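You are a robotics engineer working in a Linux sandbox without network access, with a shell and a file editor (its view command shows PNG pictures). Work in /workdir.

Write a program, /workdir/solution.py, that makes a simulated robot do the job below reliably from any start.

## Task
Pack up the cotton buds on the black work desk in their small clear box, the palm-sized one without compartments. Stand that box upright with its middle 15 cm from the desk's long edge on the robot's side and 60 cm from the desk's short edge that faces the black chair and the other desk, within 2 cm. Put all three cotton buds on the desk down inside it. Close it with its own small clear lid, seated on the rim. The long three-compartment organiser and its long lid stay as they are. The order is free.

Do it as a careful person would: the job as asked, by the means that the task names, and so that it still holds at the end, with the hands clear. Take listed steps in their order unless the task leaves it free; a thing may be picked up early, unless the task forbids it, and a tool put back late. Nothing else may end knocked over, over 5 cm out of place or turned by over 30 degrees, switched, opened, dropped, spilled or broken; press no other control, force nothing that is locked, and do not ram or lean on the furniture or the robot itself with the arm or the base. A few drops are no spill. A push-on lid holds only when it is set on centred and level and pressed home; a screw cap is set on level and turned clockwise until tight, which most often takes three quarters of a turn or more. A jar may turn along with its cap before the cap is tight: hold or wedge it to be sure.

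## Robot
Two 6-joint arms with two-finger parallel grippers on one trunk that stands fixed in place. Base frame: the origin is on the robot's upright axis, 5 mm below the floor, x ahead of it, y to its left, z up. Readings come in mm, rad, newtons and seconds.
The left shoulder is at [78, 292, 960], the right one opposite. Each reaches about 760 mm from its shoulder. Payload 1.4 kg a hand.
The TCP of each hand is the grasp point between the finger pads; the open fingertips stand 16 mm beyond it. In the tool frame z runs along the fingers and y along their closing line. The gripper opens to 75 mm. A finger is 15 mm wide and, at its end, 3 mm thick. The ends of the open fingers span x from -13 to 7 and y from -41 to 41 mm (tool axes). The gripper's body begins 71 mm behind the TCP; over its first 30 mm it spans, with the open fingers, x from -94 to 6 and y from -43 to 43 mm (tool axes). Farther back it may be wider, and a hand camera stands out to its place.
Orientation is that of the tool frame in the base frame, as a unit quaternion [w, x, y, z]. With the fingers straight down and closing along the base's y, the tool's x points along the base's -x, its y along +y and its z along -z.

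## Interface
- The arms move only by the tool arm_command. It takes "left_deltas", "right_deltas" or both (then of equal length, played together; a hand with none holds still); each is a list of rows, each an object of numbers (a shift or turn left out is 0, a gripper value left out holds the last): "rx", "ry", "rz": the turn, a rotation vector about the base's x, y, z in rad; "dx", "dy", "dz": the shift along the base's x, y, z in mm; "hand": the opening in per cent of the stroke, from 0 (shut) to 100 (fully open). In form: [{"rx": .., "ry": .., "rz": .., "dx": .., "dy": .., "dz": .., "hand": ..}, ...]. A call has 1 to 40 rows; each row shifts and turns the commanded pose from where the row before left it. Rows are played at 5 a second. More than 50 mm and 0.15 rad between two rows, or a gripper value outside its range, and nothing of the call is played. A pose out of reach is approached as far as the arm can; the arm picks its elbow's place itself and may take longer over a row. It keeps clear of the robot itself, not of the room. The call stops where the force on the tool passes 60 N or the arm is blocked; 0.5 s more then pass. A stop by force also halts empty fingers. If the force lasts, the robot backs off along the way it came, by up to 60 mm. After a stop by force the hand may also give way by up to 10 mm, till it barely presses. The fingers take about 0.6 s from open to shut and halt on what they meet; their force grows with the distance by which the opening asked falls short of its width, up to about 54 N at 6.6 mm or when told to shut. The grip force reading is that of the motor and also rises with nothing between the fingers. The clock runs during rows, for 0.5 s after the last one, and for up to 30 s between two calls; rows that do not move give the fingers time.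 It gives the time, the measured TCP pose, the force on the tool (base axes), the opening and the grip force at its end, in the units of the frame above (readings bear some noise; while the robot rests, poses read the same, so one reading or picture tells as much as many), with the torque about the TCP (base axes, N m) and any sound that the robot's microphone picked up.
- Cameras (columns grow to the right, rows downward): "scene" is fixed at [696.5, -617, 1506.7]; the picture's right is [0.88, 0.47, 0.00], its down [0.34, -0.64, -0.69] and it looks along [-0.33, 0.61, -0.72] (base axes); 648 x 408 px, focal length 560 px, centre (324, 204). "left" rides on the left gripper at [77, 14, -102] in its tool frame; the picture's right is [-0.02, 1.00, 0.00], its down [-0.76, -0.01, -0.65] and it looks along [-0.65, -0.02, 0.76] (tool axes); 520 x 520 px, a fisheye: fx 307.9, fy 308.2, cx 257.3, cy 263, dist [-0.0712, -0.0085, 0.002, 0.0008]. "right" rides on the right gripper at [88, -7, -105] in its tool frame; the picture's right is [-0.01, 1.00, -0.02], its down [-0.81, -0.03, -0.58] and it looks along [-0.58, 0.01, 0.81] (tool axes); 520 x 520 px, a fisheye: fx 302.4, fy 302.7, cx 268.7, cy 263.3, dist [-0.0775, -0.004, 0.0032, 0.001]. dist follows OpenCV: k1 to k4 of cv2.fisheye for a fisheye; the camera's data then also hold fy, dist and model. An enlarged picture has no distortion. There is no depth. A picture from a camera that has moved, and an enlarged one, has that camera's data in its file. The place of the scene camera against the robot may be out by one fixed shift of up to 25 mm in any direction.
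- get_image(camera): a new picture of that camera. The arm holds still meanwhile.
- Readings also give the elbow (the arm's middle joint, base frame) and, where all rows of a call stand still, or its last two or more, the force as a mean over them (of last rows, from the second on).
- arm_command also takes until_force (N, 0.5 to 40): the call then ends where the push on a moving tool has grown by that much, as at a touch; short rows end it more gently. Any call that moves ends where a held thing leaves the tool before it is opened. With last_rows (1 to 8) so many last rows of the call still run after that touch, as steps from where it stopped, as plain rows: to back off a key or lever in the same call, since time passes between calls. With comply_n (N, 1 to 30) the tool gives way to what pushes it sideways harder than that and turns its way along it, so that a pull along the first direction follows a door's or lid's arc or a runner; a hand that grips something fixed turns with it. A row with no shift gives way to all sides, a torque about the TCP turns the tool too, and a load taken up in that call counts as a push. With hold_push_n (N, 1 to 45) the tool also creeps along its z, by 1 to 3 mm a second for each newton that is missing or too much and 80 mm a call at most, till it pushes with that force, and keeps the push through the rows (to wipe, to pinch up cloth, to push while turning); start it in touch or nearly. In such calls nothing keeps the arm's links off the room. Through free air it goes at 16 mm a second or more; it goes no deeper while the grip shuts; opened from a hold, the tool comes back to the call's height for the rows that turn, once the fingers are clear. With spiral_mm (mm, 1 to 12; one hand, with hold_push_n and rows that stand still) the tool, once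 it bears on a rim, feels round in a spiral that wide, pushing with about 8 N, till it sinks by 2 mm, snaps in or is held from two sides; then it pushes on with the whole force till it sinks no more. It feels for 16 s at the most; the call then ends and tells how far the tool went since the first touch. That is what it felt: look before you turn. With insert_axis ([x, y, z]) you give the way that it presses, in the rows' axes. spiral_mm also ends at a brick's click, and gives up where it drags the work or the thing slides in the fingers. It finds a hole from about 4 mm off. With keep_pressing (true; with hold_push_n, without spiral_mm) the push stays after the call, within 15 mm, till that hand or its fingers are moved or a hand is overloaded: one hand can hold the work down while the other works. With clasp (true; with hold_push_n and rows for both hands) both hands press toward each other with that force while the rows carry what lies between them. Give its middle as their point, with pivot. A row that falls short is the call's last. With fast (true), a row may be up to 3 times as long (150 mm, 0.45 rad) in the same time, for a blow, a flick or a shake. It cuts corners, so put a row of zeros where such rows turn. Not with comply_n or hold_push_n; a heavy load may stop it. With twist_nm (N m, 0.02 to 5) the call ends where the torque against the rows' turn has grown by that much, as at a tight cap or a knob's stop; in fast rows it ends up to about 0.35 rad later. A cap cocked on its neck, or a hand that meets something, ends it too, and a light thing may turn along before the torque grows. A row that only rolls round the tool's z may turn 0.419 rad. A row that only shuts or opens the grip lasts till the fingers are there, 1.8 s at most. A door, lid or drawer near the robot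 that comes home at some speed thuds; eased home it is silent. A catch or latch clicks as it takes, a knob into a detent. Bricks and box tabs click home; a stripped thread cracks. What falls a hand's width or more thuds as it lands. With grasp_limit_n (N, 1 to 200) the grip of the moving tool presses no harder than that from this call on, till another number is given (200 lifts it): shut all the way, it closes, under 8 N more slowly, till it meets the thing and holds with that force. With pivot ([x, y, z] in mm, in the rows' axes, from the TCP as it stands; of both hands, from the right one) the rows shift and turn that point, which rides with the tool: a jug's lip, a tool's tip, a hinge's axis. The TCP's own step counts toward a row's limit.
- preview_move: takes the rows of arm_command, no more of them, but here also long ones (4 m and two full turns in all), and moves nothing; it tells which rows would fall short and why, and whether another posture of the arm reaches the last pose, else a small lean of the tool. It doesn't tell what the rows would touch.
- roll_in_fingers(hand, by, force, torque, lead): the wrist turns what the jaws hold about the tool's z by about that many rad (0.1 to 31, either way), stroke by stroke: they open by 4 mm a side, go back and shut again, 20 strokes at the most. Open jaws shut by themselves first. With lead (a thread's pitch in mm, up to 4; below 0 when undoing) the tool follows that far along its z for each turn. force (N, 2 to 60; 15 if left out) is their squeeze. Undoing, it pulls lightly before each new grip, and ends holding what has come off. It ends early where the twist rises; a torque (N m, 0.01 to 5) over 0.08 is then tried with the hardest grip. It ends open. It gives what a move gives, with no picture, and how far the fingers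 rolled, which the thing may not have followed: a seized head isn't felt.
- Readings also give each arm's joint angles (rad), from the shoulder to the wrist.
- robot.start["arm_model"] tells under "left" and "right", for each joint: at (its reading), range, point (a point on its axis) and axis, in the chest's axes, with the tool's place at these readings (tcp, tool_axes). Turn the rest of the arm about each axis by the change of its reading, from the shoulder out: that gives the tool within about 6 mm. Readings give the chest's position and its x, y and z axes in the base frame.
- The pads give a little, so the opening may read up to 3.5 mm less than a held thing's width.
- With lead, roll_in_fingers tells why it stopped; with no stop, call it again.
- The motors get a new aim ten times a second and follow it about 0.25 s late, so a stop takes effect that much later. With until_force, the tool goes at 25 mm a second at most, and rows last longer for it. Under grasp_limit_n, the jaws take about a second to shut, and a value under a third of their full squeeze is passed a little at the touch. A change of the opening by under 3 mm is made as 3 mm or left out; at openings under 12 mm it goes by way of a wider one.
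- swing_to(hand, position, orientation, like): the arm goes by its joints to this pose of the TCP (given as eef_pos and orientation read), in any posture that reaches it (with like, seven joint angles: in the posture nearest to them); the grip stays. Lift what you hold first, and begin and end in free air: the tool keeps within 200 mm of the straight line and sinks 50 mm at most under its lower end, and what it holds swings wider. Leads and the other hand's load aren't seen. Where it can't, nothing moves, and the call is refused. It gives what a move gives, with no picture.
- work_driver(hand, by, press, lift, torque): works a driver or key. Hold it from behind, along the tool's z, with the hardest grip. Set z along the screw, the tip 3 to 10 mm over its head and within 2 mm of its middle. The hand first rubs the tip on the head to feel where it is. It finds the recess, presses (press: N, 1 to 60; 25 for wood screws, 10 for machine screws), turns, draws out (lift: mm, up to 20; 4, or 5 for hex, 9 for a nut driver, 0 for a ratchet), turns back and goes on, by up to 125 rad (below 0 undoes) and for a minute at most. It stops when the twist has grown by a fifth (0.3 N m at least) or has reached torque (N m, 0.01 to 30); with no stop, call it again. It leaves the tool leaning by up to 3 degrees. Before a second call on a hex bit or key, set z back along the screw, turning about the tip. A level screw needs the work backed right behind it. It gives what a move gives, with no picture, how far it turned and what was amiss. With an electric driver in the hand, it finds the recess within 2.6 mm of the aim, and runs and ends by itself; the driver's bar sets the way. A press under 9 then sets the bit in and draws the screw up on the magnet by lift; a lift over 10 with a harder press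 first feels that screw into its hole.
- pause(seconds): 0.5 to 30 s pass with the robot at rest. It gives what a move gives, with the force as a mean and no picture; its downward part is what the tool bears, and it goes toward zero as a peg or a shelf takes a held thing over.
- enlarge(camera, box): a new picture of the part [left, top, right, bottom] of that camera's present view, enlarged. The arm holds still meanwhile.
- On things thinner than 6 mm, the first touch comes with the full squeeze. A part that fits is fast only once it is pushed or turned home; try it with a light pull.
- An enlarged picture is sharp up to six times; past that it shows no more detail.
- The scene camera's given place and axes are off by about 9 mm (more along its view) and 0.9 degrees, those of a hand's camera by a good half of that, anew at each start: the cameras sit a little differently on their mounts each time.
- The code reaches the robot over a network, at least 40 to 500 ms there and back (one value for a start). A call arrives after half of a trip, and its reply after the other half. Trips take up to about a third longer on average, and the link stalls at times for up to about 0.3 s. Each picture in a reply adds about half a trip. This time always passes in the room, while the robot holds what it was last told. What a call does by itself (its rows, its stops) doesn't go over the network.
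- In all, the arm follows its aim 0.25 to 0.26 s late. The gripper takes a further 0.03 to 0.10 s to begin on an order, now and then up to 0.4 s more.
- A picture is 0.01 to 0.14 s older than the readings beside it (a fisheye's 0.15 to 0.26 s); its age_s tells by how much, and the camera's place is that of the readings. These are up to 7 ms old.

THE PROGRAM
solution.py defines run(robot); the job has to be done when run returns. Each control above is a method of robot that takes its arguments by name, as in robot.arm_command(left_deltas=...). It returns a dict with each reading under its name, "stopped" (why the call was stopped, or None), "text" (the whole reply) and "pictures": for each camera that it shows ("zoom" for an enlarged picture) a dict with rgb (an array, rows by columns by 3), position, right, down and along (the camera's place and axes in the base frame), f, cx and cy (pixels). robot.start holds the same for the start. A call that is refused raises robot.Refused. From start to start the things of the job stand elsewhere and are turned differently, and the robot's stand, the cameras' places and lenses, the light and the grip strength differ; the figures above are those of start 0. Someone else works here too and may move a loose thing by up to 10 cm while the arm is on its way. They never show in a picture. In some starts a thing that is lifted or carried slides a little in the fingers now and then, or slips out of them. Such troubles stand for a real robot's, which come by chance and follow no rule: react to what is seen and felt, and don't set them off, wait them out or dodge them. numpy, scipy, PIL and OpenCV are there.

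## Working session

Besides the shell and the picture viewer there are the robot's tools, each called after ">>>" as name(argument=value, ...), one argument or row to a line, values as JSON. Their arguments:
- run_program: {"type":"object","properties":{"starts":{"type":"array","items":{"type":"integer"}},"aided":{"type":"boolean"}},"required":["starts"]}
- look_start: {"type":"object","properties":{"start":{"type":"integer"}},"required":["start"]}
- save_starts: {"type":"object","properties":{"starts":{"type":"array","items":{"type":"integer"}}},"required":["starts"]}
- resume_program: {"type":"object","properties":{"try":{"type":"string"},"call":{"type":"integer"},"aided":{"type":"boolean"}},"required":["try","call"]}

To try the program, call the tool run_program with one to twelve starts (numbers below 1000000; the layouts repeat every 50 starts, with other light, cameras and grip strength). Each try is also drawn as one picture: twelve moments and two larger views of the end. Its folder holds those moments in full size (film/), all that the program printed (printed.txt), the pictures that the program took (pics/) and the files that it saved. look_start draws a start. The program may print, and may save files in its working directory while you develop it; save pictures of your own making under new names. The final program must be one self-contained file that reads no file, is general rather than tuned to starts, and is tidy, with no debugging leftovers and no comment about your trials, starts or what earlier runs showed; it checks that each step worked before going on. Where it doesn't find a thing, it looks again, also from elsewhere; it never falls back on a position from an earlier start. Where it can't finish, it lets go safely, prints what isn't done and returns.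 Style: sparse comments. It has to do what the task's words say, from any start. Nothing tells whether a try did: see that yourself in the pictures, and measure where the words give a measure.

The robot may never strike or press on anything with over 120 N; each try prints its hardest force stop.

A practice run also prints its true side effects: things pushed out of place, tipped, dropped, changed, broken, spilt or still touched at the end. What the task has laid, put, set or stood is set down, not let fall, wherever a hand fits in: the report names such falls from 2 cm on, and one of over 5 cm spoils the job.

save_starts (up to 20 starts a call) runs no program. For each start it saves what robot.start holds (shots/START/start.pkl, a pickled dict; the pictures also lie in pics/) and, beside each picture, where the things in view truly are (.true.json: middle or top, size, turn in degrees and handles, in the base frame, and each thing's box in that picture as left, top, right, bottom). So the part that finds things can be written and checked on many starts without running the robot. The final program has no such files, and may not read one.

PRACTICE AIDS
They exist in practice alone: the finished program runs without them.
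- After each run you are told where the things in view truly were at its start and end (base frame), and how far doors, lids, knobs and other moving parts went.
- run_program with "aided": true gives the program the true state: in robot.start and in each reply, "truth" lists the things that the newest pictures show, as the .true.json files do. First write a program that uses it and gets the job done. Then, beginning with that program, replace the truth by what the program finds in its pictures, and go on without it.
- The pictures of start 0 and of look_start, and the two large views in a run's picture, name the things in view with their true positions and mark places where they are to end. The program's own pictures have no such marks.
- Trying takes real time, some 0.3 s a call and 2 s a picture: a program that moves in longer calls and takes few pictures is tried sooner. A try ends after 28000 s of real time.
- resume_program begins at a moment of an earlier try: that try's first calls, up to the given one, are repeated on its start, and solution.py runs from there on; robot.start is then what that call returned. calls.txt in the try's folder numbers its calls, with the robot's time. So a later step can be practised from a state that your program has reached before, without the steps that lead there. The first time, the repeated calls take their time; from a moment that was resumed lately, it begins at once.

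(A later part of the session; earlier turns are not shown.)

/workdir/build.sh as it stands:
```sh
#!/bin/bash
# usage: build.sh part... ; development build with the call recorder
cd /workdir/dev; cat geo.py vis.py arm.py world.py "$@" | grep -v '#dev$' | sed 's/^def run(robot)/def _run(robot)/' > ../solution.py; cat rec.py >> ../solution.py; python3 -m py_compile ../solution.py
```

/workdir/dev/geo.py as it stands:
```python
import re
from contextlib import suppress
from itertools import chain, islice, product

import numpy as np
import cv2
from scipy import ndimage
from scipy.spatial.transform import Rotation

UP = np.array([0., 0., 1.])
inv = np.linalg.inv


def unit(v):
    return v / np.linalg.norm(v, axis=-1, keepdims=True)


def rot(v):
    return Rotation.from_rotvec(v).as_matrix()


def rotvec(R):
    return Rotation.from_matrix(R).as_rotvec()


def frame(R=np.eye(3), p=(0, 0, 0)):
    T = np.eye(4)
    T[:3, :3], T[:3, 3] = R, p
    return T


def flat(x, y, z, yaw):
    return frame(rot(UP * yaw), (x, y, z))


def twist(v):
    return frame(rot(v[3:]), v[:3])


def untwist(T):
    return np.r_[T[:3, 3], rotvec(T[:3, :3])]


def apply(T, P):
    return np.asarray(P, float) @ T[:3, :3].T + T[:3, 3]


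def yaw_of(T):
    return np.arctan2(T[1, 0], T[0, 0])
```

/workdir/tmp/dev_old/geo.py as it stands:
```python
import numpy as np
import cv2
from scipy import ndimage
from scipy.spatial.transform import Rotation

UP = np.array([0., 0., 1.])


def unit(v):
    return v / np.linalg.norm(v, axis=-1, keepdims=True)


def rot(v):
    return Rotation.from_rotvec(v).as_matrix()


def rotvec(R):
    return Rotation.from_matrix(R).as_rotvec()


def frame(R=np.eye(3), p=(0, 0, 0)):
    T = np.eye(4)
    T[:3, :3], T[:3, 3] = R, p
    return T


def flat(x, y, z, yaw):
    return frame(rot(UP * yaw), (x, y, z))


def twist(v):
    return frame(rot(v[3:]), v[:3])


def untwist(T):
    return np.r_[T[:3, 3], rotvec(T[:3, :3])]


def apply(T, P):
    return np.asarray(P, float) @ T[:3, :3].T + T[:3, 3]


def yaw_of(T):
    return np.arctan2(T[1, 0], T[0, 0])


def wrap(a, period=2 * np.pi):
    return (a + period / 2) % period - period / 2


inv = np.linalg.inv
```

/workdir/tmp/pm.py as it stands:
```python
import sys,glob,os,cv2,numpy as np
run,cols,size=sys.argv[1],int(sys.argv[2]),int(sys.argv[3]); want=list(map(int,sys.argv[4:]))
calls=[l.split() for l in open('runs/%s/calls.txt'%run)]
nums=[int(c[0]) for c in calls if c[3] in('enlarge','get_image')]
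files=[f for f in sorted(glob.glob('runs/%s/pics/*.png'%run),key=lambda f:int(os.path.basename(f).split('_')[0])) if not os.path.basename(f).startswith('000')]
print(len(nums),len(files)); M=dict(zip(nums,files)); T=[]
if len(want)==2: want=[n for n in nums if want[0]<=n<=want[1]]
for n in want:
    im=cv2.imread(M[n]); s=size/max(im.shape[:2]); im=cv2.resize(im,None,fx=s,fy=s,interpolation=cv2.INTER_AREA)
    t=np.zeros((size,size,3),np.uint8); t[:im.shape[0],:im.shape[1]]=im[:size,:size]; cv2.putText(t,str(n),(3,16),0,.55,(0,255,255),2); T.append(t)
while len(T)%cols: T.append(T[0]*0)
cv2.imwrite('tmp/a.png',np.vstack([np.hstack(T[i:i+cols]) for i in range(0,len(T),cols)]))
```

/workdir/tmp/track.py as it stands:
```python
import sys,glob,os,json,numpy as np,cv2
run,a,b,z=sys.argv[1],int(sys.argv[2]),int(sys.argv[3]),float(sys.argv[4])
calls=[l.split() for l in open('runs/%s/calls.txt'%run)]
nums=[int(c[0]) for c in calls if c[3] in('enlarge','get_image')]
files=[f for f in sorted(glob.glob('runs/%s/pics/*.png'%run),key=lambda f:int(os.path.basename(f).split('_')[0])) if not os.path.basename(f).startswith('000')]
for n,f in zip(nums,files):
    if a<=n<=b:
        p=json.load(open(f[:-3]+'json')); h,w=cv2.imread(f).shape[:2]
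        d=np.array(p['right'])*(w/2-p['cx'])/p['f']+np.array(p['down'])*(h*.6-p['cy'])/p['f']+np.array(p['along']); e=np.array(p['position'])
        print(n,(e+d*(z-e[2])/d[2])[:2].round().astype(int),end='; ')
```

```bash
cd /workdir && python3 tmp/track.py 141_start1225 160 330 750; echo; python3 tmp/pm.py 141_start1225 10 190 165 290; cat dev/arm.py
```

```text
170 [458 231]; 172 [744  38]; 174 [454 233]; 175 [467 226]; 185 [711  51]; 187 [454 233]; 188 [467 227]; 197 [702  51]; 199 [456 233]; 200 [468 226]; 208 [662  72]; 210 [454 233]; 211 [467 227]; 221 [576  87]; 223 [456 234]; 224 [467 226]; 226 [574  60]; 243 [581  90]; 245 [561  76]; 247 [595  67]; 249 [616  94]; 251 [ 967 -210]; 253 [554 229]; 255 [555 222]; 264 [535 318]; 266 [525 301]; 276 [521 364]; 285 [522 386]; 287 [506 347]; 289 [546 382]; 291 [564 379]; 293 [541 376]; 295 [525 364]; 297 [547 362]; 299 [523 386]; 301 [511 346]; 303 [548 376]; 305 [565 376]; 307 [540 377]; 309 [523 364]; 311 [547 363]; 313 [523 387]; 315 [511 347]; 317 [549 377]; 319 [565 376]; 321 [540 377]; 323 [525 365]; 325 [547 363]; 327 [523 384]; 329 [511 347]; 
204 204
from vis import *  #dev


JOINTS = [0, 1, 3, 4, 5, 6]
DOWN = np.diag([-1., 1., -1.])
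STROKE = 75.
TIP = np.array([6., 0., 16.])
CLEAR_RAY = np.array([-0.26, 0., 0.966])


class Setback(Exception):
    """A step went wrong; the job may go on after a fresh look."""


class GiveUp(Exception):
    """The job cannot go on."""


class Belief:
    """Kalman filter over the robot's calibration errors and the places of things."""

    def __init__(self):
        self.x, self.cov, self.slots = np.zeros(0), np.zeros((0, 0)), {}

    def __getitem__(self, name):
        return self.x[self.slots[name]]

    def __contains__(self, name):
        return name in self.slots

    def set(self, name, mean, sigma):
        if name not in self.slots:
            n = len(sigma)
            self.slots[name] = np.arange(n) + len(self.x)
            self.x, self.cov = np.pad(self.x, (0, n)), np.pad(self.cov, (0, n))
        self.fade(name, 0., sigma)
        self.x[self.slots[name]] = mean

    def fade(self, name, keep, sigma):
        k = self.slots[name]
        self.x[k] *= keep
        self.cov[k] *= keep
        self.cov[:, k] *= keep
        self.cov[k, k] += (1 - keep ** 2) * np.square(sigma)

    def update(self, names, residual, gate=np.inf):
        """Takes in residual() = 0, given in standard deviations, unless it is over gate of them off."""
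        k = np.concatenate([self.slots[n] for n in names])
        prior = self.x.copy()
        for _ in range(3):
            r = residual()
            H = np.zeros((len(r), len(prior)))
            for i in k:
                self.x[i] += 1e-5
                H[:, i] = (residual() - r) / 1e-5
                self.x[i] -= 1e-5
            surprise = -r - H @ (prior - self.x)
            weight = inv(H @ self.cov @ H.T + np.eye(len(r)))
            gain = self.cov @ H.T @ weight
            self.x = prior + gain @ surprise
        self.misfit = np.sqrt(surprise @ weight @ surprise)
        if self.misfit > gate:
            self.x = prior
            return False
        rest = np.eye(len(prior)) - gain @ H
        self.cov = rest @ self.cov @ rest.T + gain @ gain.T
        return True


class Chain:
    """Kinematics of one arm, in the frame of its readings."""

    def __init__(self, model, chest):
        self.model, self.chest = model, frame(p=chest)
        self.at = np.array(model['at'])[JOINTS]
        self.low, self.high = np.array(model['range'])[JOINTS].T
        self.side = -np.sign(model['axis'][0][2])
        _, points, tool = self.joints(np.array([0, 0, 1, 1, 1, 0]) * np.pi / 2)
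        self.base, self.shoulder = points[0, :2], points[1] - np.r_[points[0, :2], 0]
        self.upper, fore = points[2, 2] - points[1, 2], points[3] - points[2]
        self.fore, self.crook = np.linalg.norm(fore), np.arctan2(fore[2], fore[0])
        self.drop = points[3, 2] - points[4, 2]
        self.wrist = apply(inv(tool), np.r_[points[3, :2], points[4, 2]])
        self.low[2] = self.crook + 0.15

    def joints(self, q):
        T, axes, points = self.chest, [], []
        for j, turn in zip(JOINTS, q - self.at):
            axis, point = unit(np.array(self.model['axis'][j])), np.array(self.model['point'][j])
            axes.append(T[:3, :3] @ axis)
            points.append(apply(T, point))
            R = rot(axis * turn)
            T = T @ frame(R, point - R @ point)
        return np.array(axes), np.array(points), T @ frame(np.array(self.model['tool_axes']).T, self.model['tcp'])

    def forward(self, q):
        return self.joints(q)[2]

    def solve(self, T):
        """Joint angles for a tool pose, and how far (mm) the arm could still stretch there."""
        w = apply(T, self.wrist)
        bearing = np.arctan2(*(w[:2] - self.base)[::-1])
        R = rot(UP * -bearing) @ T[:3, :3]
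        pitch, swing = np.arctan2(R[0, 2], R[2, 2]) % (2 * np.pi), np.arcsin(np.clip(R[1, 2], -1, 1))
        rolled = (rot((0, pitch - np.pi, 0)) @ rot((swing, 0, 0)) @ DOWN).T @ R
        r = np.linalg.norm(w[:2] - self.base) - self.shoulder[0] - self.drop * np.sin(pitch)
        z = w[2] - self.shoulder[2] - self.drop * np.cos(pitch)
        a, b = self.upper, self.fore
        bend = np.arccos(np.clip((r * r + z * z - a * a - b * b) / (2 * a * b), -1, 1))
        lean = np.arctan2(r, z) - np.arctan2(b * np.sin(bend), a + b * np.cos(bend))
        q = np.array([-self.side * bearing, lean, bend + self.crook, pitch - lean - bend - self.crook,
                      np.pi / 2 + self.side * swing, -self.side * yaw_of(rolled)])
        return q, a + b - np.hypot(r, z)

    def reaches(self, T, spare=8., margin=0.08):
        q, slack = self.solve(T)
        return slack >= spare and np.all((q > self.low + margin) & (q < self.high - margin))

    def error_modes(self, q):
        """Tool shifts and turns due to joint offsets, sag under weight and a misplaced base."""
        axes, points, tool = self.joints(q)
        tcp, eye = tool[:3, 3], np.eye(3)
        by_joint = np.c_[np.cross(axes, tcp - points), axes].T
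        loads = [(1.2, points[1:3].mean(axis=0)), (1.0, points[2:4].mean(axis=0)),
                 (1.4, apply(tool, (-40, 0, -130)))]
        torque = [sum(kg * np.cross(c - points[j], -0.01 * UP) @ axes[j] for kg, c in loads[j - 1:]) for j in (1, 2, 3)]
        tilt = np.c_[np.cross(eye[:2], tcp - points[0]), eye[:2]].T
        return np.hstack([by_joint, by_joint[:, 1:4] * torque, np.eye(6)[:, :3], tilt])


class Camera:
    """A camera whose true pose, eye(), depends on the belief's states."""

    def __init__(self, robot, belief, name):
        self.robot, self.belief, self.name = robot, belief, name
        self.lens = robot.start['pictures'][name]

    def look(self, points=None, margin=0., eye=None):
        """The whole picture, or an enlarged one of the points (None if they are out of sight)."""
        eye = self.eye() if eye is None else eye
        if points is None:
            return View(self.robot.get_image(camera=self.name)['pictures'][self.name], eye)
        whole = View(self.lens, eye)
        uv, pad = whole.project(points), margin / whole.pixel_mm(np.mean(points, axis=0))
        box = np.clip([uv.min(axis=0) - pad, uv.max(axis=0) + pad], 0, whole.grey.shape[::-1]).astype(int)
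        if np.min(box[1] - box[0]) < 12:
            return None
        view = View(self.robot.enlarge(camera=self.name, box=box.ravel().tolist())['pictures']['zoom'], eye)
        VIEWS.append((len(LOG) - 1, view.T))  #dbg
        return view


class Scene(Camera):
    def __init__(self, robot, belief):
        super().__init__(robot, belief, 'scene')
        self.given, self.states = camera_frame(self.lens), ['scene']
        belief.set('scene', 0., [15, 15, 20, .015, .015, .015])

    def eye(self):
        return self.given @ twist(self.belief['scene'])


def shifted(T, shift, turn=(0, 0, 0)):
    return frame(rot(turn) @ T[:3, :3], T[:3, 3] + shift)


def difference(A, B):
    return np.r_[A[:3, 3] - B[:3, 3], rotvec(A[:3, :3] @ B[:3, :3].T)]


def straight(start, end, step=25.):
    d = difference(end, start)
    n = int(max(np.linalg.norm(d[:3]) / step, np.linalg.norm(d[3:]) / 0.12)) + 1
    return [shifted(start, d[:3] * k / n, d[3:] * k / n) for k in range(1, n + 1)]


class Arm(Camera):
    """One arm with its camera. Poses are true ones unless they are called readings or aims."""

    MODE_SIGMA = [.015, .04, .03, .04, .03, .04, .003, .005, .02, 8, 8, 8, .01, .01]
    LOCAL_SIGMA = [1.5, 1.5, 1., .004, .004, .004]
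    MOUNT_SIGMA = [4, 4, 10, .008, .008, .008]
    STIFFNESS = np.array([80, 80, 80, 20, 15, 15]) * 1e3
    LEAD = np.array([.03, 0, 0, 0, .04, .04])

    def __init__(self, robot, belief, name):
        super().__init__(robot, belief, name)
        self.chain = Chain(robot.start['arm_model'][name], robot.start['chest position'])
        self.side = self.chain.side
        self.states = [name + ' ' + s for s in ('modes', 'local', 'mount')]
        for state, sigma in zip(self.states, (self.MODE_SIGMA, self.LOCAL_SIGMA, self.MOUNT_SIGMA)):
            belief.set(state, 0., sigma)
        self.note(robot.start)
        self.aim, self.seen_at, self.parked = self.reading, self.q, False
        self.mount = inv(self.reading) @ camera_frame(self.lens)
        for x, y in ((380, 300), (380, 0), (480, 200)):
            modes = self.chain.error_modes(self.chain.solve(frame(DOWN, (x, self.side * y, 800)))[0])
            belief.update(self.states[:1], lambda: modes[:3] @ belief[self.states[0]] / (8, 8, 4))

    def note(self, reply):
        w, x, y, z = reply[self.name + '_orientation']
        self.reading = frame(Rotation.from_quat([x, y, z, w]).as_matrix(), reply[self.name + '_eef_pos'])
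        self.q = self.chain.solve(self.reading)[0]
        self.modes = self.chain.error_modes(self.q)
        self.width = reply[self.name + '_grip_width']
        self.force = np.array(reply[self.name + '_contact_force'])

    def corrected(self, reading, modes):
        e = modes @ self.belief[self.states[0]] + self.belief[self.states[1]]
        return shifted(reading, e[:3], e[3:])

    def as_read(self, T):
        reading = T
        for _ in range(3):
            modes = self.chain.error_modes(self.chain.solve(reading)[0])
            reading = T @ inv(self.corrected(reading, modes)) @ reading
        return reading

    @property
    def pose(self):
        return self.corrected(self.reading, self.modes)

    @property
    def eye_mount(self):
        return self.mount @ twist(self.belief[self.states[2]])

    def eye(self):
        return self.pose @ self.eye_mount

    def look(self, *args, **kwargs):
        # What the error model leaves over holds only near the posture in which it was seen.
        moved = np.linalg.norm((self.q - self.seen_at) / (1, 1, 1, 1, 1, 2))
        self.belief.fade(self.states[1], np.exp(-moved / 1.5), self.LOCAL_SIGMA)
        self.seen_at = self.q
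        return super().look(*args, **kwargs)

    def reaches(self, T, spare=12.):
        return self.chain.reaches(self.as_read(T), spare)

    def distance(self, P):
        return np.linalg.norm(P[:2] - self.chain.base)

    def bearing(self, P):
        return np.arctan2(*(P[:2] - self.chain.base)[::-1])

    def facing(self, T):
        """The same thing's pose with its x leading away from this arm."""
        return T @ flat(0, 0, 0, np.pi * (T[:2, 0] @ (T[:2, 3] - self.chain.base) < 0))

    def near_side(self, T):
        """1 if the y of the thing at T leads toward this arm, else -1."""
        return np.sign(T[:2, 1] @ (self.chain.base - T[:2, 3]))

    def leaning(self, P, tilt, roll):
        return rot(UP * self.bearing(P)) @ rot((0, -tilt, 0)) @ rot(UP * roll) @ DOWN

    def vantage(self, P, distance, roll):
        """Pose from which the camera sees P from about that far, as steeply as the reach allows."""
        for tilt, scale in product(np.arange(0, 0.95, 0.1), (1, 0.85, 1.2)):
            R = self.leaning(P, tilt, roll)
            T = frame(R, P - R @ (scale * distance * CLEAR_RAY + self.mount[:3, 3]))
            if apply(T, [(6, -41, 16), (6, 41, 16)])[:, 2].min() > P[2] + 35 and self.reaches(T):
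                return T
        return None

    def rows(self, aims):
        self.parked = False
        for T in aims:
            step = difference(T, self.aim)
            self.aim = shifted(self.aim, step[:3], step[3:])
            yield dict(zip(('dx', 'dy', 'dz', 'rx', 'ry', 'rz'), step.tolist()))

    def play(self, aims, opening=None, **options):
        for i in range(0, len(aims), 40):
            rows = list(self.rows(aims[i:i + 40]))
            if opening is not None:
                rows[0]['hand'] = float(100 * opening / STROKE)
            reply = self.robot.arm_command(**{self.name + '_deltas': rows}, **options)
            self.note(reply)
            shortfall = max(map(float, re.findall(r'short by ([\d.]+) mm', reply['text'])), default=0)
            if reply['stopped'] or shortfall > 5:
                self.aim = self.reading
                raise Setback(reply['stopped'] or 'a pose was out of reach')

    def grip(self, opening, force=200):
        self.play([self.aim] * 4, opening, grasp_limit_n=force)

    def shift(self, by, step=10.):
        way = straight(self.aim, self.eased(shifted(self.aim, by)), step)
        self.play(way + way[-1:])

    def lift(self, height):
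        """Rises after a way down. The first step only takes up the joints' friction, which would draw the hand in."""
        slack = 6 * np.r_[unit(self.aim[:2, 3] - self.chain.base), 0] + 15 * UP
        start = self.eased(shifted(self.aim, slack + UP * max(0, self.reading[2, 3] - self.aim[2, 3])))
        way = straight(self.aim, start, 12) + straight(start, self.eased(shifted(start, height * UP)), 10)
        r0 = self.reading  #dbg
        self.play(way + way[-1:])
        dbg('   lift', height, rot(-UP * self.bearing(r0[:3, 3])) @ (self.reading - r0)[:3, 3], np.degrees(rot(-UP * self.bearing(r0[:3, 3])) @ difference(self.reading, r0)[3:]))

    def strained(self, force, steps=8):
        """Aims that bend the soft joints till the fingertips, where they stand, push with that much more force."""
        axes, points, _ = self.chain.joints(self.q)
        bend = np.sum(axes * np.cross(apply(self.reading, TIP) - points, force), axis=1) / self.STIFFNESS
        q = self.chain.solve(self.aim)[0]
        rest = inv(self.chain.forward(q)) @ self.aim
        return [self.chain.forward(q + bend * (k + 1) / steps) @ rest for k in range(steps)]

    def eased(self, aim):
        """The aim, drawn in as far as the arm needs."""
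        inward = np.r_[unit(self.chain.base - aim[:2, 3]), 0]
        options = (shifted(aim, inward * d) for d in range(0, 120, 3))
        return next((T for T in options if self.chain.reaches(shifted(T, 10 * UP), 2, 0.02)), aim)

    def curved(self, start, end, step=35.):
        """Way by the joints, at heights that run evenly from start to end."""
        a, b = self.chain.solve(start)[0], self.chain.solve(end)[0]
        n = int(max(np.linalg.norm(end[:3, 3] - start[:3, 3]) / step, np.abs(b - a).max() / 0.13)) + 1
        while True:
            way = [self.chain.forward(a + (b - a) * k / n) for k in range(1, n)] + [end.copy()]
            for k, T in enumerate(way, 1):
                T[2, 3] = start[2, 3] + (end[2, 3] - start[2, 3]) * k / n
            steps = np.array([difference(B, A) for A, B in zip([start] + way, way)])
            if np.all(np.linalg.norm(steps.reshape(-1, 2, 3), axis=2) < (1.2 * step, 0.14)):
                return way
            if n > 200:
                raise Setback('no way was found')
            n += 1 + n // 5

    def go(self, T, level=0., opening=None, within=None, step=35.):
        """Goes to T, travelling no lower than level. Every joint arrives from the same side each time,
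        so that friction and play repeat; with within (mm), the arrival is repeated till it is that close."""
        goal = self.as_read(T)
        level += goal[2, 3] - T[2, 3]
        above = self.eased(shifted(goal, UP * max(20, level - goal[2, 3])))
        lead = self.chain.forward(self.chain.solve(above)[0] + self.LEAD)
        for _ in range(6 if within else 1):
            risen = self.eased(shifted(self.aim, UP * max(0, level - self.aim[2, 3])))
            way = straight(self.aim, risen, step) + self.curved(risen, lead, step) + [lead]
            way += straight(lead, above, 8) + [above] + straight(above, shifted(goal, UP * 8), step)
            self.play(way + straight(way[-1], goal, 3) + [goal], opening)
            self.aim = self.reading
            error = np.linalg.norm(difference(goal, self.reading) * (1, 1, .3, 20, 20, 40))
            dbg('go', difference(goal, self.reading)[:3], error)
            if not within or error < within:
                return
        if error > within + 3:
            raise Setback('the hand did not get to its place')

    def park(self):
        if not self.parked:
            self.go(frame(rot((0, -0.15, 0)) @ DOWN, (280, self.side * 450, 990)), 890, STROKE)
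            self.parked = True

    def calibrate(self):
        """Finds where the camera sits on its bracket, from the fingertips that it sees."""
        seen = 0
        for opening, sides in ((STROKE, (-1, 1)), (0, (0,))):
            self.grip(opening)
            for side in sides:
                tip = TIP + (0, side * (self.width / 2 + 1), 0)
                view = self.look([tip - 8 * UP], 22, self.eye_mount)
                pixel = find_tip(view, tip)

                def residual():
                    view.T = self.eye_mount
                    return (view.project(tip) - pixel) * view.pixel_mm(tip) / 0.25
                seen += pixel is not None and self.belief.update(self.states[2:], residual, 4.5)
                dbg('tip', self.belief.misfit, self.belief[self.states[2]])
        return seen == 3
```

>>> save_starts(
  starts=[1225,1237],
)

```text
shots/1225: start.pkl, pics/000_scene.true.json, pics/000_right.true.json, pics/000_left.true.json
shots/1237: start.pkl, pics/000_scene.true.json, pics/000_right.true.json, pics/000_left.true.json
```

View /workdir/tmp/a.png

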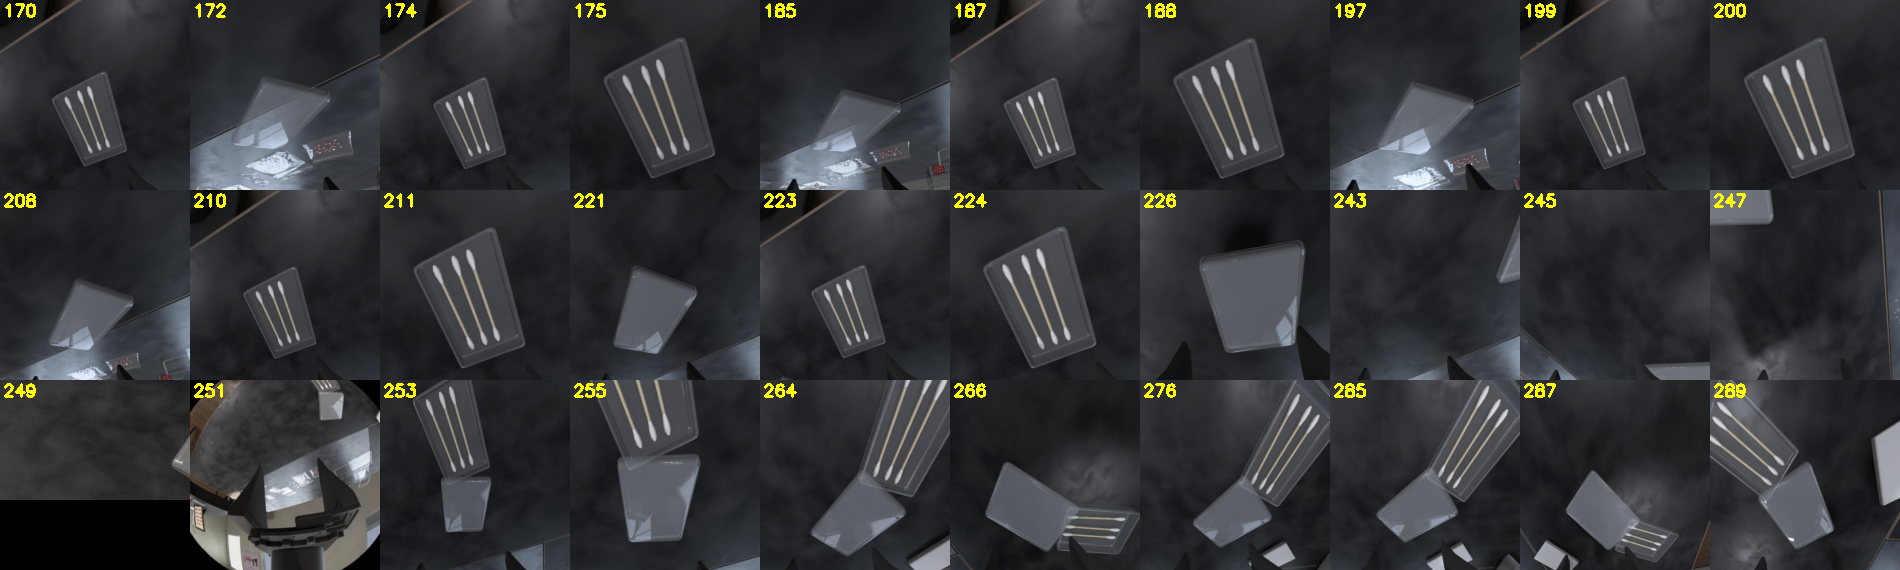

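```bash
cd /workdir && ls tmp/dbgsol.py && cp solution.py /tmp/keep.py && ./build.sh x.py job.py && cp solution.py tmp/dbgsol.py && cp /tmp/keep.py solution.py && cmp solution.py dev/tidy140.py && (time python3 tmp/pseudo.py 141_start1225 shots/1225/start.pkl 300 > tmp/p1225.txt 2>&1); grep -n "PIC 208" tmp/p1225.txt; awk '/PIC 208/{f=1} f' tmp/p1225.txt | head -150 | cut -c1-170
```

```text
tmp/dbgsol.py
242:[180] PIC 208
[180] PIC 208
[181] cand right box 0.46 [ 485.  -237.5] 174.0
[181] cand right box 0.39 [ 657.5 -187.5] 150.0
[181] cand right box 0.38 [ 472.5 -302.5] 0.0
[181] cand right box 0.36 [ 552.5 -392.5] 51.0
[182] PIC 210
[183] cand right box 0.48 [440.     0.43] 75.0
[183] cand right box 0.43 [450.   -17.07] 165.0
[183] cand right box 0.41 [502.5   -9.57] 75.0
[183] cand right box 0.41 [492.5    7.93] 165.0
[185] PIC 211
[186] cand left box 0.5 [465.   290.47] 108.0
[187] PIC 221
[188] see left box NOT
[189] PIC 223
[190] see left box NOT
[191] PIC 224
[192] see left box NOT
[192] cand left box 0.49 [450.   300.47] 18.0
[192] cand left box 0.48 [415.   277.97] 105.0
[192] cand left box 0.48 [480.   237.97] 105.0
[194] PIC 226
[195] cand right box 0.28 [ 555.   -377.22] 171.0
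[195] cand right box 0.28 [690.   -84.72] 27.0
[195] cand right box 0.27 [ 557.5  -347.22] 0.0
[195] cand right box 0.27 [ 717.5  -277.22] 36.0
[197] PIC 243
[198] cand left box 0.33 [605.   152.45] 144.0
[198] cand left box 0.3 [630.   -90.05] 3.0
[198] cand left box 0.29 [665.   252.45] 69.0
[198] cand left box 0.26 [557.5  174.95] 144.0
[199] PIC 245
[200] cand left box 0.37 [517.5 181.3] 138.0
[200] cand left box 0.36 [500.  181.3] 45.0
[200] cand left box 0.34 [467.5 241.3] 138.0
[200] cand left box 0.29 [467.5 213.8] 54.0
[200] Traceback (most recent call last):
  File "/workdir/tmp/dbgsol.py", line 1719, in _run
    job.persist(*steps[0][:2])
    ~~~~~~~~~~~^^^^^^^^^^^^^^^
  File "/workdir/tmp/dbgsol.py", line 1220, in persist
    if step():
       ~~~~^^
  File "/workdir/tmp/dbgsol.py", line 1505, in fill_box
    leaning = self.count_packed(self.worker)
  File "/workdir/tmp/dbgsol.py", line 1117, in count_packed
    arm = self.locate(BOX, arm)
  File "/workdir/tmp/dbgsol.py", line 1018, in locate
    self.find(shell)
    ~~~~~~~~~^^^^^^^
  File "/workdir/tmp/dbgsol.py", line 1012, in find
    raise GiveUp(f'the {shell.name} was not found')
dbgsol.GiveUp: the box was not found

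real	1m48.575s
user	1m48.379s
sys	0m0.483s
```

```bash
cd /workdir && sed -n 226,290p runs/141_start1225/calls.txt | awk '{printf "%s %s %s; ", $1,$2,substr($4,1,3)}'; python3 tmp/pm.py 141_start1225 4 420 253 255 264 266 276 285 287 289 291 293 295 297; cat dev/x.py | head -120; cat dev/rec.py
```

```text
226 588.3 enl; 227 591.7 arm; 228 594.4 arm; 229 597.2 arm; 230 600.0 arm; 231 602.8 arm; 232 605.5 arm; 233 608.1 arm; 234 610.1 arm; 235 611.9 arm; 236 615.0 arm; 237 616.5 arm; 238 620.7 arm; 239 622.3 arm; 240 624.1 arm; 241 626.0 arm; 242 629.6 arm; 243 629.7 enl; 244 636.1 arm; 245 636.1 enl; 246 643.8 arm; 247 643.9 enl; 248 651.5 arm; 249 651.6 enl; 250 658.7 arm; 251 658.8 get; 252 663.9 arm; 253 663.9 enl; 254 669.8 arm; 255 669.9 enl; 256 676.0 arm; 257 678.5 arm; 258 681.7 arm; 259 683.5 arm; 260 684.7 arm; 261 686.2 arm; 262 688.2 arm; 263 691.8 arm; 264 691.9 enl; 265 700.3 arm; 266 700.3 enl; 267 708.7 arm; 268 711.2 arm; 269 713.0 arm; 270 714.6 arm; 271 715.8 arm; 272 716.8 arm; 273 718.3 arm; 274 720.3 arm; 275 723.7 arm; 276 723.8 enl; 277 729.2 arm; 278 731.8 arm; 279 733.0 arm; 280 734.5 arm; 281 735.7 arm; 282 737.3 arm; 283 739.3 arm; 284 742.7 arm; 285 742.7 enl; 286 749.4 arm; 287 749.4 enl; 288 758.1 arm; 289 758.2 enl; 290 764.6 arm; 204 204
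def wrap(a, period=2 * np.pi):
    return (a + period / 2) % period - period / 2


NAMES = {'box': 'cotton bud box', 'lid': 'cotton bud box lid', 'closed box': 'cotton bud box lid'}
def tpose(name, k=0):
    t = truth(name)[k]
    return flat(*t['centre'][:2], t['foot_top_z'][0], np.radians(t['yaw']))
def show(*names):
    for n in names or ('cotton bud box', 'cotton bud box lid'):
        for t in truth(n): dbg('TRUE', n[7:], t['centre'], t['yaw'], t['tilt'], t['foot_top_z'])
def true_goal():
    t = truth('work desk')[0]; a = np.radians(t['yaw']); u = np.array([np.cos(a), np.sin(a)]); v = np.array([-u[1], u[0]])
    return np.array(t['top'][:2]) + u * (t['size'][0] / 2 - 596.5) - v * (t['size'][1] / 2 - 146)
def err(w, shell):
    if not truth('work desk'): return ''
    if shell is None: return w.goal[:2] - true_goal()
    if not truth(NAMES[shell.name]): return ''
    T = tpose(NAMES[shell.name]); P = w.place(shell.name)
    return np.r_[(P - T)[:3, 3], np.degrees(wrap(yaw_of(P) - yaw_of(T), np.pi))]
def buderr(ends):
    if ends is None or not truth('cotton bud'): return ''
    return min((ends.mean(axis=0)[:2] - t['centre'][:2] for t in truth('cotton bud')), key=np.linalg.norm)
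def verdict(job):
    if not truth('work desk'): return
    job.scene.look(); B, Ld = truth('cotton bud box')[0], truth('cotton bud box lid')[0]; T = tpose('cotton bud box')
    n = sum(BOX.gap(T, [t['centre']]) == 0 for t in truth('cotton bud'))
    print('VERDICT goal', (T[:2, 3] - true_goal()).round(), 'buds', n, 'lid', np.subtract(Ld['centre'], B['centre']), Ld['tilt'], 'setbacks', sum('SETBACK' in l for l in _OUT), 'sets', sum('] ON' in l for l in _OUT), 'presses', sum('] PRESS' in l for l in _OUT))
def rel(job, tag):
    if not truth('work desk'): return
    uv = View(job.scene.lens, job.scene.eye()).project(job.place('lid')[:3, 3])
    job.scene.robot.enlarge(camera='scene', box=np.clip(np.r_[uv - 45, uv + 45], 0, (648, 408) * 2).astype(int).tolist())
    for c in ('left', 'right'):
        if sum('cotton bud box' in t['name'] for t in LOG[-1][2]['truth']) < 2: job.scene.robot.get_image(camera=c)
    B, Ld = truth('cotton bud box')[0], truth('cotton bud box lid')[0]
    dbg('REL', tag, 'box', B['centre'][:2], B['yaw'], 'lid', np.subtract(Ld['centre'], B['centre']), wrap(Ld['yaw'] - B['yaw'], 180), 'tilt', Ld['tilt'], np.subtract(Ld['foot_top_z'], B['foot_top_z'][0]), 'belief', (job.place('lid')[:2, 3] - Ld['centre'][:2]).round())
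def state(self, tag, arm):
    if not truth('work desk'): return
    rel(self, tag); B, Ld = truth('cotton bud box')[0], truth('cotton bud box lid')[0]
    d = np.subtract(Ld['centre'], B['centre']); a = np.radians(B['tilt']); R = rot(-UP * yaw_of(arm.facing(tpose('cotton bud box'))))
    dbg('STATE', tag, B['centre'], 'tilts', B['tilt'], Ld['tilt'], 'foot', B['foot_top_z'][0], 'rel', (rot((0, -a, 0)) @ R @ d).round(1), (R @ arm.force).round(), 'tcp', (R @ arm.reading[:3, 3]).round(), arm.width)


import pickle as _pickle, os as _os
LOG = []
_OUT = []
VIEWS = []
def dbg(*a):
    np.set_printoptions(precision=2, suppress=True, linewidth=200)
    _OUT.append('[%d] ' % (len(LOG) - 1) + ' '.join(str(round(float(v), 2)) if isinstance(v, (float, np.floating)) else str(v) for v in a))
class EndOfLog(BaseException): pass
class Rec:
    def __init__(s, robot, old=()):
        s.r = robot; s.old = old; s.start = old[0][2] if old else robot.start
        s.Refused = robot.Refused if robot else RuntimeError; LOG.append(('start', {}, s.start))
    def __getattr__(s, n):
        def f(**k):
            if len(LOG) < len(s.old):
                m, _, out = s.old[len(LOG)]
                if m != n: dbg('REPLAY DIFFERS', n, m); raise EndOfLog
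            elif s.r is None: raise EndOfLog
            else: out = getattr(s.r, n)(**k)
            LOG.append((n, k, out))
            if out.get('stopped'): dbg('STOP', out['stopped'])
            if 'out of reach' in out['text']: dbg('REACH', [l for l in out['text'].split('\n') if 'out of reach' in l][0][:260])
            return out
        return f
def truth(name):
    for n, k, r in LOG[::-1]:
        t = [t for t in r.get('truth', []) if t['name'] == name]
        if t: return t
    return []
def offline(name):
    del LOG[:], _OUT[:], VIEWS[:]
    try: _run(Rec(None, _pickle.load(open('/workdir/runs/%s/log.pkl' % name, 'rb'))))
    except EndOfLog: pass
    return _OUT
def run(robot):
    old = ()
    if robot.start['t'] > 0.5 and open('/workdir/resume.txt').read().strip():
        name, call = open('/workdir/resume.txt').read().split()
        old = _pickle.load(open('/workdir/runs/%s/log.pkl' % name, 'rb'))[:int(call) + 1]
    try: _run(Rec(robot, old))
    finally:
        _pickle.dump(LOG, open('log.pkl', 'wb')); _pickle.dump(dict(VIEWS), open('views.pkl', 'wb')); open('dbg.txt', 'w').write('\n'.join(_OUT) + '\n')
```

View /workdir/tmp/a.png

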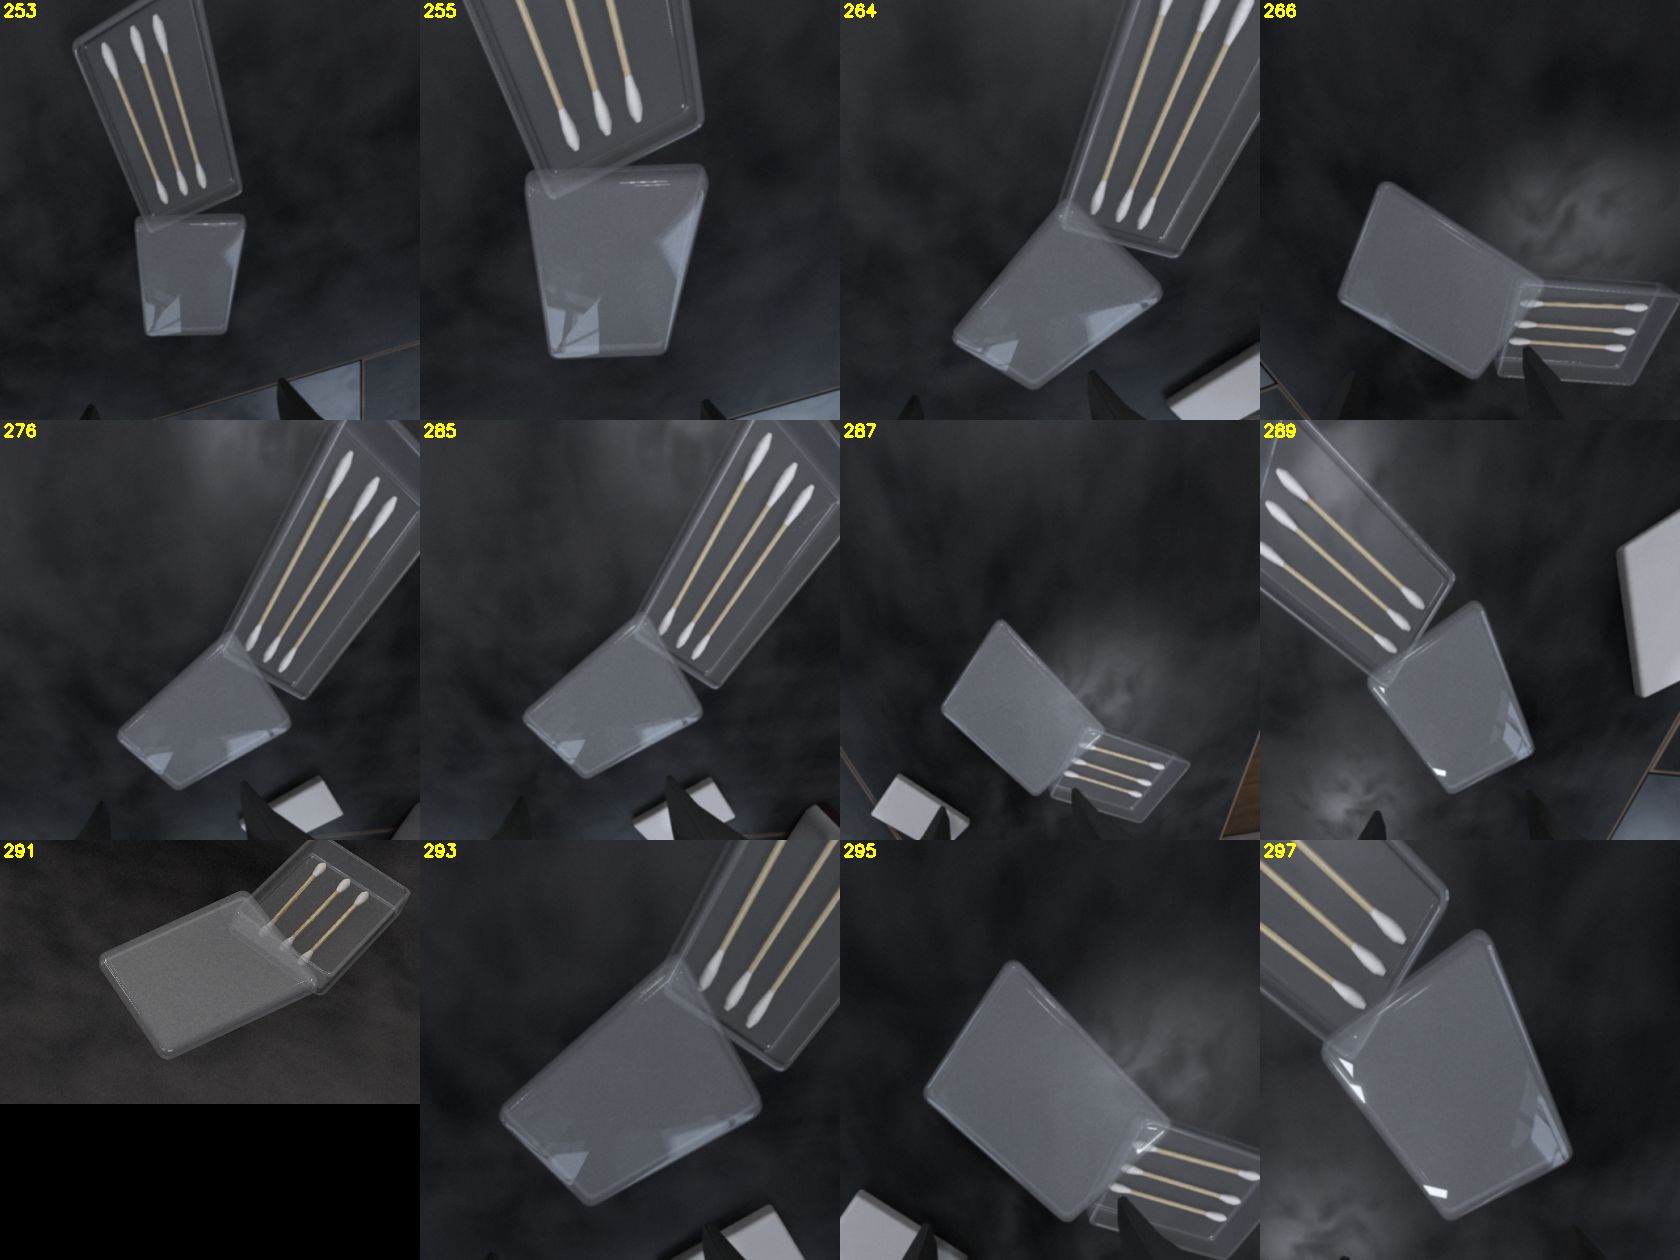

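```bash
cd /workdir && grep -n "^def \|^class " dev/vis.py; sed -n '/^def match_shell/,/^def match_buds/p' dev/vis.py | head -190; python3 tmp/track.py 141_start1237 150 480 760; python3 tmp/pm.py 141_start1237 14 135 150 472
```

```text
4:def camera_frame(pic):
9:class View:
65:def ring(length, width, radius, z):
74:class Shell:
93:def mate(shell):
97:def outline(shell, T, eye, spacing=1.5):
114:class Map:
129:def stroke(length, angle):
138:def peaks(score, radius, count, least):
144:def match_shell(m, shell, count=3, yaws=np.radians(np.arange(0, 180, 3))):
171:def edge_evidence(view, X, tangent, normal, reach):
192:def fit_shell(view, shell, T, spread):
215:def recognise(view, shell, T, reach, slant=0.05):
229:def shows_rim(view, T):
243:def tells_apart(view, shell, T, score):
250:def is_speckled(view, T):
262:def match_buds(m, count=6):
282:def patch(view, T, s, t):
289:def over_ground(strip):
293:def run_through(mask, k):
298:def fit_bud(view, T):
324:def head_steps(view, T, s):
331:def bud_offset(view, T):
339:def white_bud_offset(view, T):
348:def wooden_lines(view, T):
369:def buds_around(view, T):
385:def spanning(ends):
391:def find_tip(view, near):
412:def find_edge(m, axis, allowed):
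def match_shell(m, shell, count=3, yaws=np.radians(np.arange(0, 180, 3))):
    """Rough poses at which all four sides of the shell lie on edges of the map, best first."""
    level = np.log(cv2.GaussianBlur(m.grey, (0, 0), 0.8) + 15)
    gx, gy = (cv2.Sobel(level, cv2.CV_32F, a, 1 - a, scale=1 / 8) for a in (1, 0))
    known = cv2.erode(np.uint8(m.valid), np.ones((5, 5))) > 0
    strength = np.hypot(gx, gy) + 1e-6
    weight = np.tanh(strength / 0.03)
    eye, xy = m.view.eye, m.P[..., :2]
    lift = (eye[2] - m.z) / (eye[2] - m.z - shell.size[2] + 0.5)
    best, best_yaw = np.zeros_like(gx), np.zeros_like(gx)
    for yaw in yaws:
        sides = []
        for k in range(4):
            a = yaw + k * np.pi / 2
            n = np.array([np.cos(a), np.sin(a)])
            inward = -(gx * n[0] + gy * n[1]) / strength
            edge = np.where(known, weight * inward ** 8 * np.where(inward > 0, 1, 0.4), 0.2).astype(np.float32)
            line = cv2.filter2D(edge, -1, stroke((shell.size[1 - k % 2] - 8) / m.step, a + np.pi / 2))
            foot = xy + n * (shell.size[k % 2] / 2 - 0.5)
            top = eye[:2] + (foot - eye[:2]) * lift
            sides.append(m.at(line, np.where(((top - foot) @ n > 0)[..., None], top, foot)))
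        score = np.prod(np.maximum(sides, 0) + 0.1, axis=0) ** 0.25 - 0.1
        best_yaw[score > best] = yaw
        best = np.maximum(best, score)
    return [(best[p], flat(*m.P[p], best_yaw[p])) for p in peaks(best * m.valid, 12 / m.step, count, 0.25)]


def edge_evidence(view, X, tangent, normal, reach):
    """For each silhouette point: how much each offset along its normal looks like the outermost edge."""
    pixel = view.pixel_mm(X.mean(axis=0))
    sigma = max(0.3, 0.7 * pixel)
    ds = sigma / 3
    s = np.arange(-reach - 1, reach + 4, ds)
    P = X[:, None] + s[:, None] * normal[:, None]
    runs = [view.sample(P + t * tangent[:, None], view.grey, 0.2) for t in np.linspace(-1.2, 1.2, 7)]
    level = np.log(np.mean([r[0] for r in runs], axis=0) + 15)
    seen = runs[3][1][:, abs(s) < reach + 1].all(axis=1)
    rise = -ndimage.gaussian_filter1d(level, 3, axis=1, order=1, mode='nearest') * 7.5
    rise = np.where(rise > 0, rise, -0.5 * rise)
    gap, span = 9, max(3, int(2.5 / ds))
    beyond = ndimage.maximum_filter1d(rise, span, axis=1, mode='nearest')
    beyond = ndimage.shift(beyond, (0, -gap - span // 2), order=0, mode='nearest')
    crest = rise / (ndimage.maximum_filter1d(rise, 9, axis=1) + 1e-6)
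    evidence = np.tanh(rise / 0.06) * crest ** 4 / (1 + (beyond / 0.07) ** 2)
    keep = abs(s) <= reach
    return s[keep], evidence[:, keep], seen


def fit_shell(view, shell, T, spread):
    """Refines the pose T on the silhouette. Returns it with its information matrix and a score in 0..1."""
    prior = np.diag(1 / np.square(spread, dtype=float))
    start, pixel = T, view.pixel_mm(T[:3, 3])
    for width in (2.5, 1.6, 1.0, 0.6, 0.4, 0.3):
        width = max(width, 0.6 * pixel)
        X, tangent, normal = outline(shell, T, view.eye)
        s, evidence, seen = edge_evidence(view, X, tangent, normal, 1 + 2.5 * width)
        n, r = normal @ T[:3, :3], apply(inv(T), X)
        A = np.c_[n, np.cross(r, n)]
        away, step = untwist(inv(start) @ T), np.zeros(6)
        for _ in range(8):
            like = evidence * np.exp(-0.5 * ((s - (A @ step)[:, None]) / width) ** 2)
            support = like.max(axis=1) * seen
            offset = (like ** 2 @ s) / (np.sum(like ** 2, axis=1) + 1e-12)
            w = support / (8 * width ** 2)
            info = A.T @ (A * w[:, None])
            step = np.linalg.solve(info + prior, A.T @ (w * offset) - prior @ away)
        T = T @ twist(step)
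    fit_shell.dbg = X, normal, offset - A @ step, support, seen
    return T, info, support.sum() / max(seen.sum(), 0.7 * len(seen))


def recognise(view, shell, T, reach, slant=0.05):
    """The convincing fits of the shell within reach (mm) of T, best first. A wide reach takes in all turns."""
    half = np.full(2, 65. + reach)
    m = Map(View(view.pic, inv(T) @ view.T), 0, -half, half, 2.)
    yaws = np.radians(np.arange(-90, 90, 3) if reach > 20 else np.arange(-12, 13, 3))
    fits, spread = [], (8, 8, 5, slant, slant, .1)
    for match, S in match_shell(m, shell, 2, yaws) + [(0., np.eye(4))]:
        fit = fit_shell(view, shell, fit_shell(view, shell, T @ S, spread)[0], spread)
        dbg('   fit', match, fit[2])
        if fit[2] + 0.55 * max(0, match - 0.6) > 0.58:
            fits.append(fit)
    return sorted(fits, key=lambda fit: -fit[2])


def shows_rim(view, T):
    """Whether the thin bright line of an open box's rim runs round the box pose T."""
    s, ridges = np.arange(-3.6, 3.7, 0.2), []
    for k in range(4):
        x, y = np.meshgrid(BOX.size[k % 2] / 2 - 1.2 + s, np.linspace(-0.4, 0.4, 120) * BOX.size[1 - k % 2])
        side = T @ flat(0, 0, BOX.size[2], k * np.pi / 2)
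        grey, _ = view.sample(apply(side, np.dstack([x, y, 0 * x])), view.grey, 0.2)
        level = np.log(grey.reshape(6, 20, -1).mean(axis=1) + 15)
        sides = np.maximum(level[:, s < -1.3].mean(axis=1), level[:, s > 1.3].mean(axis=1))
        ridges.append(level[:, abs(s) < 1].max(axis=1) - sides)
    dbg('   rim', np.median(ridges))
    return np.median(ridges) > 0.06


def tells_apart(view, shell, T, score):
    """Whether both its rim and its silhouette say that the thing at T is this shell and not the other."""
    rival, _, rival_score = (recognise(view, mate(shell), T, 10) or [(T, None, 0.)])[0]
    dbg('   rival', rival_score)
    return rival_score < score + 0.02 and shows_rim(view, T if shell is BOX else rival) == (shell is BOX)


def is_speckled(view, T):
    """Whether dark specks cover the flat thing at T, as on a printed sheet or a filled pouch."""
    grid = np.dstack(np.meshgrid(np.arange(-32, 32, .5), np.arange(-20, 20, .5), 0.))
    grey, _ = view.sample(apply(T, grid), view.grey, 0.5)
    specks = cv2.morphologyEx(np.log(grey + 15), cv2.MORPH_BLACKHAT, np.ones((11, 11)))
    return np.median(specks.reshape(5, 16, 8, 16).max(axis=(1, 3))) > 0.2


BUD_LENGTH, STICK = 73., 48.
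BUD_ENDS = np.array([(-BUD_LENGTH / 2, 0, 0), (BUD_LENGTH / 2, 0, 0)])


def match_buds(m, count=6):
150 [526 332]; 152 [442 -92]; 153 [446  -3]; 161 [442 -54]; 162 [451 -62]; 165 [671 -53]; 167 [471 -50]; 168 [481 -40]; 170 [478 -51]; 172 [478 -43]; 182 [ 428 -148]; 184 [662 -59]; 186 [ 427 -147]; 187 [ 433 -135]; 196 [639 -46]; 198 [ 425 -149]; 199 [ 435 -137]; 207 [542 -43]; 209 [ 425 -148]; 210 [ 433 -136]; 212 [536 -29]; 218 [420 -93]; 219 [ 493 -228]; 229 [ 425 -111]; 231 [ 435 -102]; 233 [429 -79]; 235 [ 412 -109]; 241 [436 -76]; 243 [445 -59]; 245 [439 -38]; 247 [419 -69]; 251 [484 -77]; 253 [458 -62]; 255 [453 -42]; 257 [429 -70]; 264 [447  -9]; 271 [450 -79]; 273 [461 -66]; 275 [456 -46]; 277 [433 -73]; 293 [449 -91]; 300 [444 -96]; 302 [449 -84]; 304 [443 -64]; 306 [422 -94]; 312 [ 483 -120]; 319 [ 496 -117]; 321 [ 497 -100]; 323 [487 -80]; 325 [ 464 -108]; 333 [499 -50]; 340 [ 489 -115]; 342 [493 -98]; 344 [488 -80]; 346 [ 462 -109]; 364 [ 491 -108]; 370 [ 496 -118]; 372 [ 499 -107]; 374 [486 -90]; 376 [ 467 -114]; 382 [ 520 -151]; 389 [ 519 -157]; 391 [ 522 -144]; 393 [ 511 -126]; 395 [ 489 -154]; 402 [ 537 -108]; 409 [ 515 -154]; 411 [ 519 -144]; 413 [ 511 -124]; 415 [ 489 -153]; 436 [ 492 -153]; 442 [ 484 -158]; 444 [ 485 -148]; 446 [ 479 -130]; 448 [ 458 -155]; 450 [ 478 -157]; 462 [459  58]; 471 [463  56]; 148 148
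```

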